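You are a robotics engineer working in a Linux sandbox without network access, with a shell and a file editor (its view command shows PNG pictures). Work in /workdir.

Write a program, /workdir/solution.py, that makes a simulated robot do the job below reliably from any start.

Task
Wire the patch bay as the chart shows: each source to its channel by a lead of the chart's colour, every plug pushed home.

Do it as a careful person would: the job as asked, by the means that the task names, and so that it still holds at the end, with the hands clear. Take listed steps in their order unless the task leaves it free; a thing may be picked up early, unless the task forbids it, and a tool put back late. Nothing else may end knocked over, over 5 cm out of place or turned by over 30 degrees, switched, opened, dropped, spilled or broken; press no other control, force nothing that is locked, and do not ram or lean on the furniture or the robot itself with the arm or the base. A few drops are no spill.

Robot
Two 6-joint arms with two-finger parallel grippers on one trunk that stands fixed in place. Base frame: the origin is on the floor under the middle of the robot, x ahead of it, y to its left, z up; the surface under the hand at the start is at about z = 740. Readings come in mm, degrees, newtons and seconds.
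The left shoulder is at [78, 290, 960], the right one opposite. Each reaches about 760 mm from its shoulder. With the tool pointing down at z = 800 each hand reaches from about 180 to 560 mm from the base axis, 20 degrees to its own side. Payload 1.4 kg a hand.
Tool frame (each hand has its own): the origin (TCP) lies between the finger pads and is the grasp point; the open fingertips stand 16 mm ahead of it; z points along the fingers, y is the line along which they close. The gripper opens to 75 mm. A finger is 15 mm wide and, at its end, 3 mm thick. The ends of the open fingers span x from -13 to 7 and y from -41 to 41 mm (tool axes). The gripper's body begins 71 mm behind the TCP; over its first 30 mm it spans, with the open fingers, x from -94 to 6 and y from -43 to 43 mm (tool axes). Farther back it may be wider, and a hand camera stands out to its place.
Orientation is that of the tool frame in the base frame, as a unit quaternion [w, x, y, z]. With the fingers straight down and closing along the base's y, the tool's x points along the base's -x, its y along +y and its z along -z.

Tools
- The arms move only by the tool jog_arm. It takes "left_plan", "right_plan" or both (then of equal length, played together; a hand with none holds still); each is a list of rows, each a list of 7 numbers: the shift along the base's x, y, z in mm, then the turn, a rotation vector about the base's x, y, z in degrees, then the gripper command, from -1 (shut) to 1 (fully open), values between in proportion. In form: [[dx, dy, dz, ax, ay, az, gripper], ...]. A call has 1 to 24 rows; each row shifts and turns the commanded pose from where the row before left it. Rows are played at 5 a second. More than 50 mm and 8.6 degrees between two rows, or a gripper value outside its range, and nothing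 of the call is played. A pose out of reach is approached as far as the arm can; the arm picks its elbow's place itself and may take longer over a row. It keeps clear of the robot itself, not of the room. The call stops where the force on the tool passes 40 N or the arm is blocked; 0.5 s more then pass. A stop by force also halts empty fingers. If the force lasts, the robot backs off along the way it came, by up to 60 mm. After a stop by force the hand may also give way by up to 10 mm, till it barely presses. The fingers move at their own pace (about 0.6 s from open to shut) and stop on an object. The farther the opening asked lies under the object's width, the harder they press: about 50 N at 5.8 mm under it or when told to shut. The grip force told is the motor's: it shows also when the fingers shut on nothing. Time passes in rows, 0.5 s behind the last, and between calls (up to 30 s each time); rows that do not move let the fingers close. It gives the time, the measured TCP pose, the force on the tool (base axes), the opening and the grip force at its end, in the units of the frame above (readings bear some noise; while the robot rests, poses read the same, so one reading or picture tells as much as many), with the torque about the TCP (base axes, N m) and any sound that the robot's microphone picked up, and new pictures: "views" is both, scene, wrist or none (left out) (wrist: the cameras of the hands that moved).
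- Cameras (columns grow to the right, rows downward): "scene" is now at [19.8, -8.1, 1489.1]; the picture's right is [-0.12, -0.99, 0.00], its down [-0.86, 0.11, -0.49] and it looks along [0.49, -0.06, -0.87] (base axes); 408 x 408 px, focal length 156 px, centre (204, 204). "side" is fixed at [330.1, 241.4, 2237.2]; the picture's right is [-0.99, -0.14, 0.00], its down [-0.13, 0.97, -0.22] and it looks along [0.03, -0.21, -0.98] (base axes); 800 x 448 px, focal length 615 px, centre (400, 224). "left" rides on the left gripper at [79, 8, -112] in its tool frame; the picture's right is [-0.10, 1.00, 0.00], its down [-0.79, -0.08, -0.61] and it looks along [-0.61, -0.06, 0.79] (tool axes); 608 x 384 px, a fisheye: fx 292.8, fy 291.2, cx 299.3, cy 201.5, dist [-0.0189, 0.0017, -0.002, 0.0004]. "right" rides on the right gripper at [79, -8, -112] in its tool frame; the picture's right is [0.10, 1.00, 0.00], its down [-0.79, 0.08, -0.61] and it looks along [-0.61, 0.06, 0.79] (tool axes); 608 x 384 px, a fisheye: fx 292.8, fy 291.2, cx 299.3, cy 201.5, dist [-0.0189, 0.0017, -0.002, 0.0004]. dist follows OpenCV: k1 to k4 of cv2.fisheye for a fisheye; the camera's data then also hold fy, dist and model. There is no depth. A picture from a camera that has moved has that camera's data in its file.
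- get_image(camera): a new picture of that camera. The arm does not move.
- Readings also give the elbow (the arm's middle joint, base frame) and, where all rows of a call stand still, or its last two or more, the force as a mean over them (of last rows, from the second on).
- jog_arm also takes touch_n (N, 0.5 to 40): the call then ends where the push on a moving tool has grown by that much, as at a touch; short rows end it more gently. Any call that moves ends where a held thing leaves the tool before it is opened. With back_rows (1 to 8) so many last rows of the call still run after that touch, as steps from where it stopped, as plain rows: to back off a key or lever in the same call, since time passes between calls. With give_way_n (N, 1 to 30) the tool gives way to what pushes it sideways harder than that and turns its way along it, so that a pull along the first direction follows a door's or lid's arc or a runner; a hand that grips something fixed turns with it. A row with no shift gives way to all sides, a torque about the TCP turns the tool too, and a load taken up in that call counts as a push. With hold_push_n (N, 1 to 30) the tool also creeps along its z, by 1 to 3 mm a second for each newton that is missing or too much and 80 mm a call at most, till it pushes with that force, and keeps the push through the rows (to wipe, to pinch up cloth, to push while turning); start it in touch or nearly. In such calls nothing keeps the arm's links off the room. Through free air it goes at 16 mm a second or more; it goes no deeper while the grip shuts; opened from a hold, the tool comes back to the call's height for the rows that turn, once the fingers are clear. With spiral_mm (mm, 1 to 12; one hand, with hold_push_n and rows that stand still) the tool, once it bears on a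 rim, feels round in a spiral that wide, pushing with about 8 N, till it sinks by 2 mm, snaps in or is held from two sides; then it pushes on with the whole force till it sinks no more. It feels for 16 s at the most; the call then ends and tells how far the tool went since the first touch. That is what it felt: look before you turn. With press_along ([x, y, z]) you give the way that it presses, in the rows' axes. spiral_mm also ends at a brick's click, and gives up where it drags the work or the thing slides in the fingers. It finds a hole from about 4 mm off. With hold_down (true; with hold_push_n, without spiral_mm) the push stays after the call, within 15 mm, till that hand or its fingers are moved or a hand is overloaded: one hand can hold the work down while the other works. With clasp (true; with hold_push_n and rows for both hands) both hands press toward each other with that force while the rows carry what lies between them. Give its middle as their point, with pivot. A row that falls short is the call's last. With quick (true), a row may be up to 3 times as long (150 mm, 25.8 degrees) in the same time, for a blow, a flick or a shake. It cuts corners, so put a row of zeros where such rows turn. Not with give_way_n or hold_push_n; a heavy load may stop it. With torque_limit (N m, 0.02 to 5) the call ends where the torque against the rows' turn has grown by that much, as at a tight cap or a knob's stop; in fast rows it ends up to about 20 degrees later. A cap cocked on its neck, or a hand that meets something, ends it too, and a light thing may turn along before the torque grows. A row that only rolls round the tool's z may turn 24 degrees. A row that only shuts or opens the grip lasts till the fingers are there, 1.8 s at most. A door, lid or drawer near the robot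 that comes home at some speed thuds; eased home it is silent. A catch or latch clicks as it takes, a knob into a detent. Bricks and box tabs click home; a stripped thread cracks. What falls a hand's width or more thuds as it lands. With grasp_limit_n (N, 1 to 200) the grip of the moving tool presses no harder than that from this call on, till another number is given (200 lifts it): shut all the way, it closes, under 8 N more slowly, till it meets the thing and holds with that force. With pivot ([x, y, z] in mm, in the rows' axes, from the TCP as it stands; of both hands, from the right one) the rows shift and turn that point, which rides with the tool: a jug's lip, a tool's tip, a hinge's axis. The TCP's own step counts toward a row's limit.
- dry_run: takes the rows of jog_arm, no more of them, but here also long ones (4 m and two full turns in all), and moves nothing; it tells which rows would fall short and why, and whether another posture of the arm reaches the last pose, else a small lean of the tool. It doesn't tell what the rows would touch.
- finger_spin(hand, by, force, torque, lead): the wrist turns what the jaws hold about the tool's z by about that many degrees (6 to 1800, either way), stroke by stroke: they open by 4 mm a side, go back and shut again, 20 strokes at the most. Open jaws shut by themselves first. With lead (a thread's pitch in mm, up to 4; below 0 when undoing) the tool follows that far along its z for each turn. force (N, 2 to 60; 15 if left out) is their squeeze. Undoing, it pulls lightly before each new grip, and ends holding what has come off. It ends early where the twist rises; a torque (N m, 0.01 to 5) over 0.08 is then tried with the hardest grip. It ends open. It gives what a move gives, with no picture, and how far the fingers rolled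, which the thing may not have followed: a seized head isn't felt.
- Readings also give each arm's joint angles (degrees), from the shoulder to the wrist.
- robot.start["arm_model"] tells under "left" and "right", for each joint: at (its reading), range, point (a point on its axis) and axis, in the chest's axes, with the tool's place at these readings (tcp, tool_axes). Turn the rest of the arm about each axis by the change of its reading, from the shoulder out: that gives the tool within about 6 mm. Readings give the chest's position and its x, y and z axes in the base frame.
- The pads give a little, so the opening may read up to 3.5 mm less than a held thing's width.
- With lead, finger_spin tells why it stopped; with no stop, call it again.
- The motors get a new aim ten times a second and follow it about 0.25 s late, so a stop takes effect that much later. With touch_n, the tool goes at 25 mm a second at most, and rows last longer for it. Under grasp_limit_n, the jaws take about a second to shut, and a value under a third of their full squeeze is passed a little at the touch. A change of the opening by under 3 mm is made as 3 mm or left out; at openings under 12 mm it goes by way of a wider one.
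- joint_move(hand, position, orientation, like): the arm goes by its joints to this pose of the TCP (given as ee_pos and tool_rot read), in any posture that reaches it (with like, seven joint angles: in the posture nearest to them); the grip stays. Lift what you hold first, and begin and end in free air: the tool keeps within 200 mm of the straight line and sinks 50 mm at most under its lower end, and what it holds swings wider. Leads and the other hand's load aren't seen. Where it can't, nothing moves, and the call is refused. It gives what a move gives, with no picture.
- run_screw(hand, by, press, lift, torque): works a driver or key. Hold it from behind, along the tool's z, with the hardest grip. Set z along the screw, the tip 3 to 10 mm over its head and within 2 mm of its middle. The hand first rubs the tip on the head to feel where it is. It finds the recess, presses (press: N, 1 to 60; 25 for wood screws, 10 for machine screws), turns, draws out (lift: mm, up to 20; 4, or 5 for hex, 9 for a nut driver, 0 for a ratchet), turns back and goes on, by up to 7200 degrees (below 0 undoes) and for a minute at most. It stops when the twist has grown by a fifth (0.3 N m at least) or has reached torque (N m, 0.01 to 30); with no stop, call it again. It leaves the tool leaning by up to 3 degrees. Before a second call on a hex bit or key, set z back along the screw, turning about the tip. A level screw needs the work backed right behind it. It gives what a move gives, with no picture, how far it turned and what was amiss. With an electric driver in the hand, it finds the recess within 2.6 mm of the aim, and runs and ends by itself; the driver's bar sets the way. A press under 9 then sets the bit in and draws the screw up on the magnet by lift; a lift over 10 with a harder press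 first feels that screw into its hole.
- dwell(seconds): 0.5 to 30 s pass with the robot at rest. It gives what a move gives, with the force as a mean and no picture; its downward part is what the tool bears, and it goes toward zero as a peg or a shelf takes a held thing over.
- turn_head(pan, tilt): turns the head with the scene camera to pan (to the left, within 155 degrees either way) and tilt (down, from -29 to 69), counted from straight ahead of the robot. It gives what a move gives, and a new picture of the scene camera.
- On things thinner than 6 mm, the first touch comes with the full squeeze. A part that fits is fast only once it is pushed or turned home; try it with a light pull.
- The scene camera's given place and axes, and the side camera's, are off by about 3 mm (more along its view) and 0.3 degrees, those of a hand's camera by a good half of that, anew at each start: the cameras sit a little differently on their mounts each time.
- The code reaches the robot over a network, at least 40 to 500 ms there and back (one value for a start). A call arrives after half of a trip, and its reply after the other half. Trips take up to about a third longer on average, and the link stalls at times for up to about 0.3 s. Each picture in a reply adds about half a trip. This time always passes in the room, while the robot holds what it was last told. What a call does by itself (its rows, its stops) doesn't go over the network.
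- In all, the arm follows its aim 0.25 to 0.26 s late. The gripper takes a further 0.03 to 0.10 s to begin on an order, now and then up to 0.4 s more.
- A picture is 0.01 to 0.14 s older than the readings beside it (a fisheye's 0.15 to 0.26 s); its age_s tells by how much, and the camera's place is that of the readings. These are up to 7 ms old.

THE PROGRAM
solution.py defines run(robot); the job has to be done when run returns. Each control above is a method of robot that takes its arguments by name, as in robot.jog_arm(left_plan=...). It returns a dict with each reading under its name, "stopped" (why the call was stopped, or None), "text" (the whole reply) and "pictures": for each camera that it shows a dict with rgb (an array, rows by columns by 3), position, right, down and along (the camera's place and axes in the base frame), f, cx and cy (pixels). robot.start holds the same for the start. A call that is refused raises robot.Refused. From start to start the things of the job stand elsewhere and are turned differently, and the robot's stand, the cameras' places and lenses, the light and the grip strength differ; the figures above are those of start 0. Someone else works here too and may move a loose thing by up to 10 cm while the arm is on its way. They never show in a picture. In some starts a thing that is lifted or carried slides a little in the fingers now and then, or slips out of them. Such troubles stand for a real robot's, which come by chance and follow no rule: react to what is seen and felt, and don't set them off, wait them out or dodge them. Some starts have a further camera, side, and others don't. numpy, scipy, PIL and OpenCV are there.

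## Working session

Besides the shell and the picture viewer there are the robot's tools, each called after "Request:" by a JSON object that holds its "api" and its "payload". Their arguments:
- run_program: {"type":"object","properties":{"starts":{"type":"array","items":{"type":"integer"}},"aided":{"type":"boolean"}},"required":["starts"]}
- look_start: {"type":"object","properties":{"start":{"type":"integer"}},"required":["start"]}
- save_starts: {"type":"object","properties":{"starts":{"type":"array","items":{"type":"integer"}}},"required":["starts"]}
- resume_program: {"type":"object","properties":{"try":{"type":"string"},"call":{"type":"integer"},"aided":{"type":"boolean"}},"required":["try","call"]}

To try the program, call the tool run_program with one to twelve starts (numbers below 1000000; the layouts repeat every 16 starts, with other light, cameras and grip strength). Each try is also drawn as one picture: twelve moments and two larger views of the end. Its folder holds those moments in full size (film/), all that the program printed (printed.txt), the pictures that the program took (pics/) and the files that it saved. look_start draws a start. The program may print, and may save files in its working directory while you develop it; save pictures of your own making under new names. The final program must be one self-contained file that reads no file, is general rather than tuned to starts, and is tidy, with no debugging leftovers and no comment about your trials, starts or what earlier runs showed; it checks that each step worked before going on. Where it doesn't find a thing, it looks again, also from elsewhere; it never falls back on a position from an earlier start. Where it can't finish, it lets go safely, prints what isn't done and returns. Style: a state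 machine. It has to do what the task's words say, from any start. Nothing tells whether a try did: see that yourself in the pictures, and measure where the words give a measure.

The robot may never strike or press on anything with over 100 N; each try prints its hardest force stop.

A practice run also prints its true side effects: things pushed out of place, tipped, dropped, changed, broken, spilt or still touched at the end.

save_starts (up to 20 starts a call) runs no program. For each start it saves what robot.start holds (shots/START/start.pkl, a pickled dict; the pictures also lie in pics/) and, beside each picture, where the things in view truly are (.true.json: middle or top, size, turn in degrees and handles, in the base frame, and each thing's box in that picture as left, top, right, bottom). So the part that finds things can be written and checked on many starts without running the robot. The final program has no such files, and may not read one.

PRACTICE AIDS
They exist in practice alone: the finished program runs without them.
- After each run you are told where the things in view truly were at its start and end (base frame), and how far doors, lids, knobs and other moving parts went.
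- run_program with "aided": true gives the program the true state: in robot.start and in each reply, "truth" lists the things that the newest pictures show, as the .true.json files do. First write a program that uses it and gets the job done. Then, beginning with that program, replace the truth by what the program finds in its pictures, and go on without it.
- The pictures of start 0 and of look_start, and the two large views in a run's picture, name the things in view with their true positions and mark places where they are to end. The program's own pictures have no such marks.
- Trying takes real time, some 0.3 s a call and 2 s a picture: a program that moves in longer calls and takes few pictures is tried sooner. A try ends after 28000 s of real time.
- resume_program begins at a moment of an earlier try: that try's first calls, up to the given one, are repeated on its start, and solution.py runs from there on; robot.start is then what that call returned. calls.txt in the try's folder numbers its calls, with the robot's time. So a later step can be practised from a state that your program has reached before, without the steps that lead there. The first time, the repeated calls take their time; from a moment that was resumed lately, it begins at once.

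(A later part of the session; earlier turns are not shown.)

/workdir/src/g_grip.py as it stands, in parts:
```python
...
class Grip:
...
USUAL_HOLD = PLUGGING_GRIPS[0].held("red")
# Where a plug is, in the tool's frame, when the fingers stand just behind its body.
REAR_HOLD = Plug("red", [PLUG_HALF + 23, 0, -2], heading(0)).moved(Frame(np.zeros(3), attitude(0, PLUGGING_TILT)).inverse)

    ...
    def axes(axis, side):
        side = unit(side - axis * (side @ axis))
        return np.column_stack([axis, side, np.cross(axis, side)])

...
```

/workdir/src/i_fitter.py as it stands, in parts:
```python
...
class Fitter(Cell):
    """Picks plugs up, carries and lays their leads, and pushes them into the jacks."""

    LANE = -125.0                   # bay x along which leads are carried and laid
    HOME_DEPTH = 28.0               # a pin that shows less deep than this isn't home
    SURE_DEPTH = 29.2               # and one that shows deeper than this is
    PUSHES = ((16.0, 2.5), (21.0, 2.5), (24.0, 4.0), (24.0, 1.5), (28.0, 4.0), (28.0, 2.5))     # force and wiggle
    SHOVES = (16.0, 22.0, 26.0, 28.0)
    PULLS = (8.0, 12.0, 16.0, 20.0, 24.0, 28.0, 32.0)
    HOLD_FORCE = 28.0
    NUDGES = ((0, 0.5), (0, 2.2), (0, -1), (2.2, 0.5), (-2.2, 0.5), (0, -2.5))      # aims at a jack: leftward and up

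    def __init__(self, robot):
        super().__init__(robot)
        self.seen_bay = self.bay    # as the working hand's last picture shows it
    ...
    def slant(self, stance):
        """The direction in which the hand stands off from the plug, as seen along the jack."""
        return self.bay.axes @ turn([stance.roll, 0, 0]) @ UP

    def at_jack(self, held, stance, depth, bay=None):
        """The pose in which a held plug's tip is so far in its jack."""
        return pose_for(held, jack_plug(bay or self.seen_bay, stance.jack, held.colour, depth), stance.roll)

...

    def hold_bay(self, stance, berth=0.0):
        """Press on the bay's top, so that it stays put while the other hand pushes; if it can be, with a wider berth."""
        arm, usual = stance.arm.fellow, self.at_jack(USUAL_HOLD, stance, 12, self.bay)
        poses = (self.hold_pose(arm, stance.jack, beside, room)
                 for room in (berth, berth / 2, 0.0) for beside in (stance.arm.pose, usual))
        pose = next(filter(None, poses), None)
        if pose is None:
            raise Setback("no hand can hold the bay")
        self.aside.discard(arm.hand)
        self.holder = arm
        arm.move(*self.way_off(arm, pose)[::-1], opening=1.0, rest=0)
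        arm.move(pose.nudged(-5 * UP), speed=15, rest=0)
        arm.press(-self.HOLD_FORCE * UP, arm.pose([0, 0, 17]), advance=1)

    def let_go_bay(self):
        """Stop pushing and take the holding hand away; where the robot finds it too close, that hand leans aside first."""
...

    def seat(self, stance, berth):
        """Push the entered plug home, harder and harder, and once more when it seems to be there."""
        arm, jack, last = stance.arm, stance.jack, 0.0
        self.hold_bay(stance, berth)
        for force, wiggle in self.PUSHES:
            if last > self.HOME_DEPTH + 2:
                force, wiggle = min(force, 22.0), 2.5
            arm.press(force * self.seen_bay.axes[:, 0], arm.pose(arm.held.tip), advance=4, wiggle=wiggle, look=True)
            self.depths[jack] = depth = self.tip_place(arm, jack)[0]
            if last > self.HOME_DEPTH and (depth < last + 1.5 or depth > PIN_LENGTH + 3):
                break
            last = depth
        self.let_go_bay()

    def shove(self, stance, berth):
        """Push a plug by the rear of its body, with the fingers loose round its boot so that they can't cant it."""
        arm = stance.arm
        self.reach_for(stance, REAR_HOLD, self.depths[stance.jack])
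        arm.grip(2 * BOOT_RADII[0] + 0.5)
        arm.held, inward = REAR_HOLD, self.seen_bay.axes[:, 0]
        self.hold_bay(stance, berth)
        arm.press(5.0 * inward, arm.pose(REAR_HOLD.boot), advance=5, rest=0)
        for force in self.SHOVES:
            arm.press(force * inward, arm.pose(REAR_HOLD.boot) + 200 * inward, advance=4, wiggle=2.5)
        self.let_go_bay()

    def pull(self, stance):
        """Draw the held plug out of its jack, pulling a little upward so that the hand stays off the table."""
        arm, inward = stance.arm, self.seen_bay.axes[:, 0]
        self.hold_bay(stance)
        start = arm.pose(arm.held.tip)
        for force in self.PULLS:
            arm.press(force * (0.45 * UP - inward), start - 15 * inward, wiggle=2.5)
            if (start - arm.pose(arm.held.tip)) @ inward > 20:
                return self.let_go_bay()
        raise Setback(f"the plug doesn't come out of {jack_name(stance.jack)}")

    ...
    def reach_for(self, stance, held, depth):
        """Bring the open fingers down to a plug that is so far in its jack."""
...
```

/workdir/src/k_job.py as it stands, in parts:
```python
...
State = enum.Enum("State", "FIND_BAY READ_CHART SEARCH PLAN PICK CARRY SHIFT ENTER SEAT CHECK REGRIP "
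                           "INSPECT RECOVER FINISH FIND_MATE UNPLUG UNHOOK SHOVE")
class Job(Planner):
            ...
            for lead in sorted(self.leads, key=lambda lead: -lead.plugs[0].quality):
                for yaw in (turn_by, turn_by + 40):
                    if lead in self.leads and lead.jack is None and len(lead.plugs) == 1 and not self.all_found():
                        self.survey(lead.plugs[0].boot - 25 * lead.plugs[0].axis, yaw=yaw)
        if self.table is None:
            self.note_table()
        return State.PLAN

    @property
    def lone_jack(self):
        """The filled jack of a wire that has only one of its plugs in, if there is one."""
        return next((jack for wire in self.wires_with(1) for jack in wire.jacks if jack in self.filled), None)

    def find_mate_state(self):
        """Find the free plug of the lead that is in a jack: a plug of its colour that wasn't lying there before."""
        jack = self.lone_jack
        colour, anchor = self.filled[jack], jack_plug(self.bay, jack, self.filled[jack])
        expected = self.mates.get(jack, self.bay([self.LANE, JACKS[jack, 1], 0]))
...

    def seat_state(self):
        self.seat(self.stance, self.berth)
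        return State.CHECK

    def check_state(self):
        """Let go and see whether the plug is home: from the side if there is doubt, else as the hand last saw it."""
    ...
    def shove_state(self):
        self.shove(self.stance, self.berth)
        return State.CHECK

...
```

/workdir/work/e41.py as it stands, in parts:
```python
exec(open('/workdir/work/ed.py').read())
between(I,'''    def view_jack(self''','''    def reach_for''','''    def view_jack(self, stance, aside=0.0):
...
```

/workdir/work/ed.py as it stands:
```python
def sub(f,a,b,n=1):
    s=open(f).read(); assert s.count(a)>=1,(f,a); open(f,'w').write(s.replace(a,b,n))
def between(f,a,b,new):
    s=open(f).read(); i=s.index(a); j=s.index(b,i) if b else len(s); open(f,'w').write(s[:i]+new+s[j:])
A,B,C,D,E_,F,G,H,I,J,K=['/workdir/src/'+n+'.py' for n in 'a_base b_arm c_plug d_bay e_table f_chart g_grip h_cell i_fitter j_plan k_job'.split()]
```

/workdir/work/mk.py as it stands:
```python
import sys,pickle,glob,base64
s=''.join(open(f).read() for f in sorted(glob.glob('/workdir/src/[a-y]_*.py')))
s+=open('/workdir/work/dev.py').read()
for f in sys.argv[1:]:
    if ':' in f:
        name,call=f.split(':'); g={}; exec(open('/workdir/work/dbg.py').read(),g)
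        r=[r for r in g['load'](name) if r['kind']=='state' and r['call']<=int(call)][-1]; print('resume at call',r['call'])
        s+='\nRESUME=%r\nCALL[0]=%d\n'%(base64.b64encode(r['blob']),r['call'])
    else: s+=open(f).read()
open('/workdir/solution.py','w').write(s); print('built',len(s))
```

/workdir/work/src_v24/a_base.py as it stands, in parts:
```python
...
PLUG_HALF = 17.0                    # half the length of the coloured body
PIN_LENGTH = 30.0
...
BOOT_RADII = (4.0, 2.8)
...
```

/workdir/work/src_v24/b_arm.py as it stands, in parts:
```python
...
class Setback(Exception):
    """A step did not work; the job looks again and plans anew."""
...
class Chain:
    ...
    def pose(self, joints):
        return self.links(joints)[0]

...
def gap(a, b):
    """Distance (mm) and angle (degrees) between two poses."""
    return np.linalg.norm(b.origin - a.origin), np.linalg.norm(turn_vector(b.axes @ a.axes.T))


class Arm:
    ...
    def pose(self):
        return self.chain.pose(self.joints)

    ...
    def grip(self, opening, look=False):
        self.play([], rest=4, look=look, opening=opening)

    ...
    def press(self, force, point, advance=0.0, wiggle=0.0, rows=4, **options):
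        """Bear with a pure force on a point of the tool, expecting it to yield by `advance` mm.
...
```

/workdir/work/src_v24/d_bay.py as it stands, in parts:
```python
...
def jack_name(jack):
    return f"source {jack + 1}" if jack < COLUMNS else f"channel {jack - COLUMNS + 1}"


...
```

View /workdir/work/m.png

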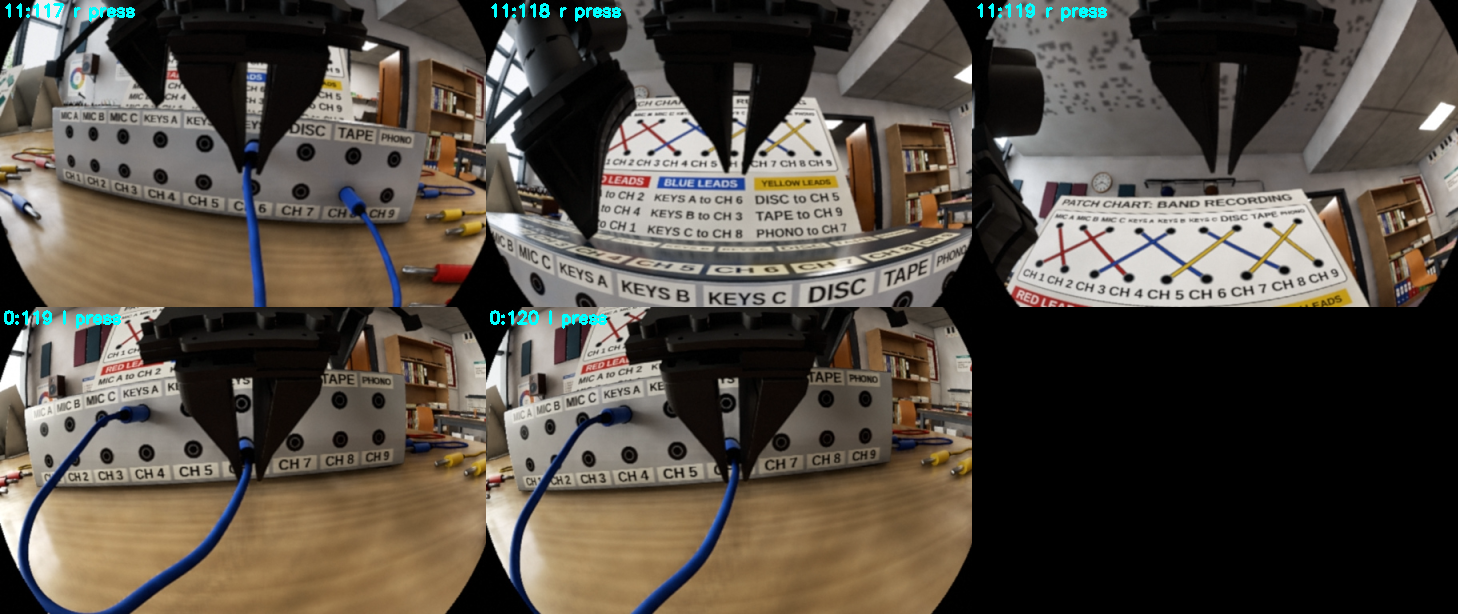

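```bash
cd /workdir && cat > work/e42.py <<'E'
exec(open('/workdir/work/ed.py').read())
sub(G,'[PLUG_HALF + 23, 0, -2]','[PLUG_HALF + 21, 0, 1.5]')
between(I,'    PUSHES = ','    PULLS = ','''    PUSHES = ((16.0, 2.5), (21.0, 2.5), (24.0, 3.5), (26.0, 1.5), (28.0, 2.5))      # force and wiggle
''')
between(I,'    def hold_bay(self','        poses = (self.hold_pose','''    def hold_bay(self, stance, tries=0):
        """Press on the bay's top, so that it stays put while the other hand pushes; after vain tries, further from it."""
        arm, usual, berth = stance.arm.fellow, self.at_jack(USUAL_HOLD, stance, 12, self.bay), 20.0 * min(tries, 2)
''')
sub(I,'def seat(self, stance, berth):','def seat(self, stance, tries):')
sub(I,'self.hold_bay(stance, berth)','self.hold_bay(stance, tries)')
between(I,'    def shove(self','    def pull(self','''    def shove(self, stance, tries):
        """Push a plug by the rear of its body, with the fingers loose round its boot so that they can't cant it."""
        arm, depth = stance.arm, self.depths[stance.jack]
        self.reach_for(stance, REAR_HOLD, depth)
        arm.grip(2 * BOOT_RADII[0] + 0.5)
        arm.held, start = REAR_HOLD, arm.pose
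        self.hold_bay(stance, tries)
        direction = self.seen_bay.axes[:, 0] - 0.06 * self.slant(stance)
        for force in (6.0, 15.0, 20.0, 24.0 + tries):
            arm.press(force * direction, arm.pose(REAR_HOLD.boot), advance=4, wiggle=1.0 * (force > 10))
            if gap(start, arm.pose)[0] > PIN_LENGTH - depth + 32:
                raise Setback(f"the fingers slid off the plug in {jack_name(stance.jack)}")
        self.let_go_bay()

''')
between(K,'''    @property
    def berth''','''        return State.CHECK

    def check_state''','''    def seat_state(self):
        self.seat(self.stance, self.counts["seat", self.stance.jack])
''')
sub(K,'self.shove(self.stance, self.berth)','self.shove(self.stance, self.counts["seat", self.stance.jack])')
E
python3 work/e42.py && grep -n "berth" src/* | cut -c1-150; awk -F'[[ ]' '$2>=209 && $2<=220' runs/024_start168/out.txt | cut -c1-330;  awk -F'[[ ]' '$2>=228 && $2<=236' runs/024_start168/out.txt | cut -c1-330; awk -F'[[ ]' '$2>=206 && $2<=210' runs/024_start170/out.txt | cut -c1-330
```

```text
src/i_fitter.py:211:    def hold_pose(self, arm, jack, beside, berth=0.0):
src/i_fitter.py:230:                        arm.distance(pressing, pushing + share * give) > berth for share in (1.0, 0.65, 0.3)):
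src/i_fitter.py:240:        arm, usual, berth = stance.arm.fellow, self.at_jack(USUAL_HOLD, stance, 12, self.bay), 20.0 * min(tries, 2)
src/i_fitter.py:242:                 for room in (berth, berth / 2, 0.0) for beside in (stance.arm.pose, usual))
[209 587s]   r enter_state/enter/move/follow [ 377.9 -153.8  817.6] [  3.4  30.4 -45.6] lag [-0.3 -1.3  0.4  0.2  1.3 -0.8] F [2.19, 4.32, -2.12] w 12.5 PIC  
[210 590s]   r enter_state/enter/settle [ 396.7 -150.3  817.9] [  1.7  31.5 -45.8] lag [-0.4  1.  -0.7 -0.3  1.4 -0.8] F [-3.34, -3.08, 1.26] w 12.5 PIC  
[210 590s] TIP 6 [-1.5  5.6 -1. ] held [ 2.7 -0.5  0.2] pitch 10.7 yaw -0.2 q 0.81 dir [-0.1  1.3] bay [458.6 -75.1 791.9] 1.8
[211 594s]   r enter_state/enter/settle [ 393.7 -155.3  820.2] [  1.7  31.5 -46.6] lag [-0.5  1.3 -1.  -0.1  1.1 -1.2] F [-3.49, -2.53, 1.29] w 12.5 PIC  
[211 594s] TIP 6 [-6.1  0.5  1.5] held [ 2.1 -0.5  0.4] pitch 10.6 yaw -0.0 q 0.83 dir [-0.2  0.6] bay [459.5 -74.8 792.2] 1.8
[212 595s]   r enter_state/enter [ 405. -155.  820.] [  1.6  31.5 -46.6] lag [-0.5  1.2 -0.9 -0.1  1.1 -1.1] F [-2.6, -3.4, 1.5] w 12.5   
[213 597s]   r enter_state/enter/press/press [ 414.8 -154.3  817.8] [  1.2  32.  -46.3] lag [-0.8  0.4 -2.  -4.   3.8 -0.8] F [-7.65, -2.52, -0.5] w 12.5 PIC  
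[213 597s] TIP 6 [16.1 -0.3 -0.5] held [ 3.2 -0.5  0.2] pitch 11.0 yaw -0.3 q 0.83 dir [-0.1  1.9] bay [459.5 -73.8 792.2] 1.8
[213 597s] STATE seat_state
[214 603s]   l seat/hold_bay/move/follow [506.8  11.9 896.6] [-88.7  40.1   0.2] lag [ 0.4  1.  -0.4 -1.2  1.   1.1] F [-7.1, 3.2, -1.7] w 0.0   ['left hand out of reach, approached as far as the arm can: row 21 (row 21: the arm would meet the other arm; short by 8.0 mm and 0.0 degrees)']
[214 603s] PRINT SEAT: the left arm: the arm would meet the other arm
[214 603s] STATE recover_state
[215 604s]   r recover_state/let_go_bay/relax [ 415.  -156.   819.4] [  1.5  32.  -47.1] lag [-0.1  0.  -0.  -0.5 -0.  -0.2] F [-0.9, 0.5, 0.5] w 12.5   
[216 606s]   r recover_state/let_go_bay/relax [ 416.1 -155.8  819.5] [  2.1  31.7 -47.2] lag [-0.   0.  -0.1  0.   0.  -0. ] F [-1.0, 0.8, -0.5] w 12.5   
[217 607s]   l recover_state/let_go_bay/relax [509.9  13.1 897. ] [-87.4  39.9   0.3] lag [ 0.2  0.2 -0.2  0.1 -0.   0.1] F [0.6, -1.0, 0.7] w 0.0   
[218 608s]   l recover_state/let_go_bay/relax [509.1  13.7 896.3] [-86.9  39.8  -0.4] lag [ 0.1 -0.1  0.1 -0.   0.  -0.1] F [-0.8, -0.9, -1.3] w 0.0   
[219 611s]   l recover_state/let_go_bay/move/follow [409.7 263.9 998. ] [-48.4  30.6   0.2] lag [ 0.2 -1.1  1.2 -1.2  1.3  2. ] F [4.7, -0.3, 2.4] w 0.0   
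[220 615s]   l recover_state/let_go_bay/move/follow [ 301.3  482.6 1008.7] [14.7 14.6  0.2] lag [-0.3  0.4 -0.4  0.7  0.6  1. ] F [-2.1, -2.8, -2.8] w 0.0   
[228 637s]   r shove_state/shove/shove/grip [ 388.2 -166.3  810.9] [  2.   41.4 -46.8] lag [-0.4  1.1  0.5 -0.6 -0.7 -0.8] F [-0.6, -0.09, 2.12] w 9.0   
[229 642s]   l shove/hold_bay/move/follow [509.6 -11.9 894.7] [-88.4  40.2   0.3] lag [ 0.7  1.7 -1.3  0.8  1.   1. ] F [-8.5, 4.5, -1.1] w 0.0   
[230 644s]   l shove/hold_bay/move/follow [507.1 -11.4 856.2] [-87.7  39.9  -0.5] lag [ 0.6  2.3  0.9 -2.1  0.8  0.3] F [2.3, 0.4, 9.0] w 0.0   
[231 646s]   l shove/hold_bay/press/press [505.1  -9.8 842.6] [-87.8  39.2  -0.9] lag [ 0.4 10.3  5.5  9.9  9.2  0.6] F [1.2, -0.5, 26.9] w 0.0   
[232 648s]   r shove/shove/press/press [ 394.2 -162.1  809. ] [  2.2  41.4 -45.2] lag [-0.9  0.8 -1.8 -3.6  0.2 -1.1] F [-8.8, -3.4, 1.7] w 9.1 PIC  
[232 648s] SHOVED 5 [17.9  0.5 -1.9] dir [-0.  0.]
[233 653s]   r shove/shove/press/press [ 409.1 -160.4  808.7] [  3.3  41.  -46. ] lag [ -1.   -1.2  -2.4 -11.3   2.7   0.2] F [-12.13, 0.47, 0.66] w 8.9 PIC  
[233 653s] SHOVED 16 [32.1  0.5 -1. ] dir [-0.6  1.2]
[234 654s]   r shove/shove/press/press [ 413.7 -158.9  807.4] [  0.9  42.9 -44.1] lag [ -2.2  -0.6  -5.3 -16.1   3.6  -0.6] F [-23.3, -1.0, 1.7] w 8.7 PIC  ['right hand out of reach, approached as far as the arm can: row 4 (row 4: the arm would meet the other arm; short by 4.0 mm and 1.0 degrees)']
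[234 654s] PRINT SHOVE: the right arm: the arm would meet the other arm
[234 654s] STATE recover_state
[235 656s]   r recover_state/let_go_bay/relax [ 413.7 -162.6  813. ] [  1.7  42.9 -46.3] lag [-0.2  0.4 -0.6  0.  -0.3  0.2] F [-0.6, -2.8, 0.7] w 8.6   
[236 658s]   r recover_state/let_go_bay/relax [ 413.5 -161.4  811.4] [  1.9  42.7 -45.7] lag [-0.1  0.  -0.   0.   0.   0.1] F [-0.7, 0.3, 0.4] w 8.5   
[206 645s]   l enter_state/enter/press/press [454.5 115.9 817.6] [ 6.4 40.  46.7] lag [-1.   0.7 -1.7 -3.3  3.6 -0.7] F [-8.66, 4.82, 0.4] w 12.2 PIC  
[206 645s] TIP 1 [14.4 -0.  -0.1] held [-1.2  0.3 -0.6] pitch 1.7 yaw -0.4 q 0.72 dir [0.5 1.4] bay [513.1  -2.7 793.3] 6.0
[206 645s] STATE seat_state
[207 650s]   r seat/hold_bay/move/follow [560.5 -36.1 893. ] [69.  40.2 -0.3] lag [ 0.3  1.   0.3 -1.8  0.5  0.9] F [-7.9, -4.5, -1.5] w 0.0   
[208 653s]   r seat/hold_bay/move/follow [559.5 -39.1 853.8] [68.8 41.2  1.2] lag [-0.1  1.7  1.9 -2.3  0.3  0.5] F [0.7, 0.0, 4.5] w 0.0   
[209 654s]   r seat/hold_bay/press/press [560.5 -35.2 850.7] [68.8 41.6  0.9] lag [-0.1  6.3  4.2  5.6  4.   0.3] F [0.6, -1.4, 17.1] w 0.0   ['right hand out of reach, approached as far as the arm can: row 3 (row 3: the arm would meet the other arm; short by 26.0 mm and 4.0 degrees)']
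[209 654s] PRINT SEAT: the right arm: the arm would meet the other arm
[209 654s] STATE recover_state
[210 656s]   l recover_state/let_go_bay/relax [458.  115.3 818.6] [ 5.1 39.8 47.5] lag [-0.1  0.2 -0.3  0.2  0.1  0.2] F [-0.7, -0.7, 0.1] w 12.2   
```

```bash
cd /workdir && python3 work/mk.py && python3 -m py_compile solution.py && cat work/sum.py
```

```text
built 125289
import sys,re,glob
# compact story of runs: sum.py 020 [start...]
for d in sorted(glob.glob('/workdir/runs/%s_*'%sys.argv[1]),key=lambda d:int(d.split('start')[-1])):
    if len(sys.argv)>2 and d.split('start')[-1] not in sys.argv[2:]: continue
    out=[]; st=None; tips=[]; insp=False
    try: L=open(d+'/out.txt').read().split('\n')
    except Exception: print(d,'no log'); continue
    def flush():
        global tips
        if tips: out.append(('e%d'%len(tips)) if st=='enter_state' else 's'+'/'.join(tips))
        tips=[]
    for l in L:
        m=re.match(r'\[(\d+) (\d+)s\] (\S+) ?(.*)',l)
        if not m: continue
        c,t,k,r=m.groups()
        if k=='STATE':
            flush(); st=r
            if r=='inspect_state': out.append('\n  INSPECT')
            if r=='unplug_state': out.append('UNPLUG')
            if r=='search_state' and len(out)>1: out.append('SEARCH')
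        elif k=='MOVE':
            w=r.split(); g=re.search(r'grip \((.*?)\)',r)[1].replace(' ','').replace('42.0,','').replace('.0','')
            land=re.search(r'land (\S+)',r)
            out.append('%s[%s] %s%s %s%s%s'%('\n  ' if land else '',c,w[0],' SHIFT'+w[1][0] if 'SHIFT' in r else '',re.search(r'from (\S+)',r)[1],'' if g=='0,0' else 'g'+g,'>'+land[1] if land else ''))
        elif k=='PICKED':
            w=re.search(r'\[([^\]]*)\] pitch (\S+).*bite (\S+)',r); x=float(w[1].split()[0])
            if abs(x)>5 or abs(float(w[2]))>6 or float(w[3])<4.5: out.append('held(x%.0f p%s b%s)'%(x,w[2],w[3]))
        elif k=='BOTTOM':
            x=float(r.split()[-1]); q=float(r.split()[-3])
            if abs(x)>5.5 or q<0.5: out.append('bot(%.0f q%.1f)'%(x,q))
        elif k=='TIP': tips.append('%.0f'%float(r.split('[')[1].split()[0]))
        elif k=='DEPTH':
            if st!='inspect_state': out.append('D'+('-' if 'None' in r else '%.0f'%float(r.split()[1])))
            elif 'None' not in r and float(r.split()[1])<28: out.append('%s:%.0f'%(r.split()[0],float(r.split()[1])))
        elif k=='MATE': out.append('mate'+(''.join(re.findall(r'\(.*?\)',r)) or 'NONE'))
        elif k=='PRINT': flush(); out.append('!!%s:%s!!'%(c,r[:110] if r.startswith(('Not','The')) else r[:70]))
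        elif k in('CRASH','CAPPED'): out.append(k)
        elif k=='END': out.append('END t=%s real=%s'%(t,re.search(r'real (\d+)',r)[1]))
    print('==',d.split('/')[-1],' '.join(out))
```

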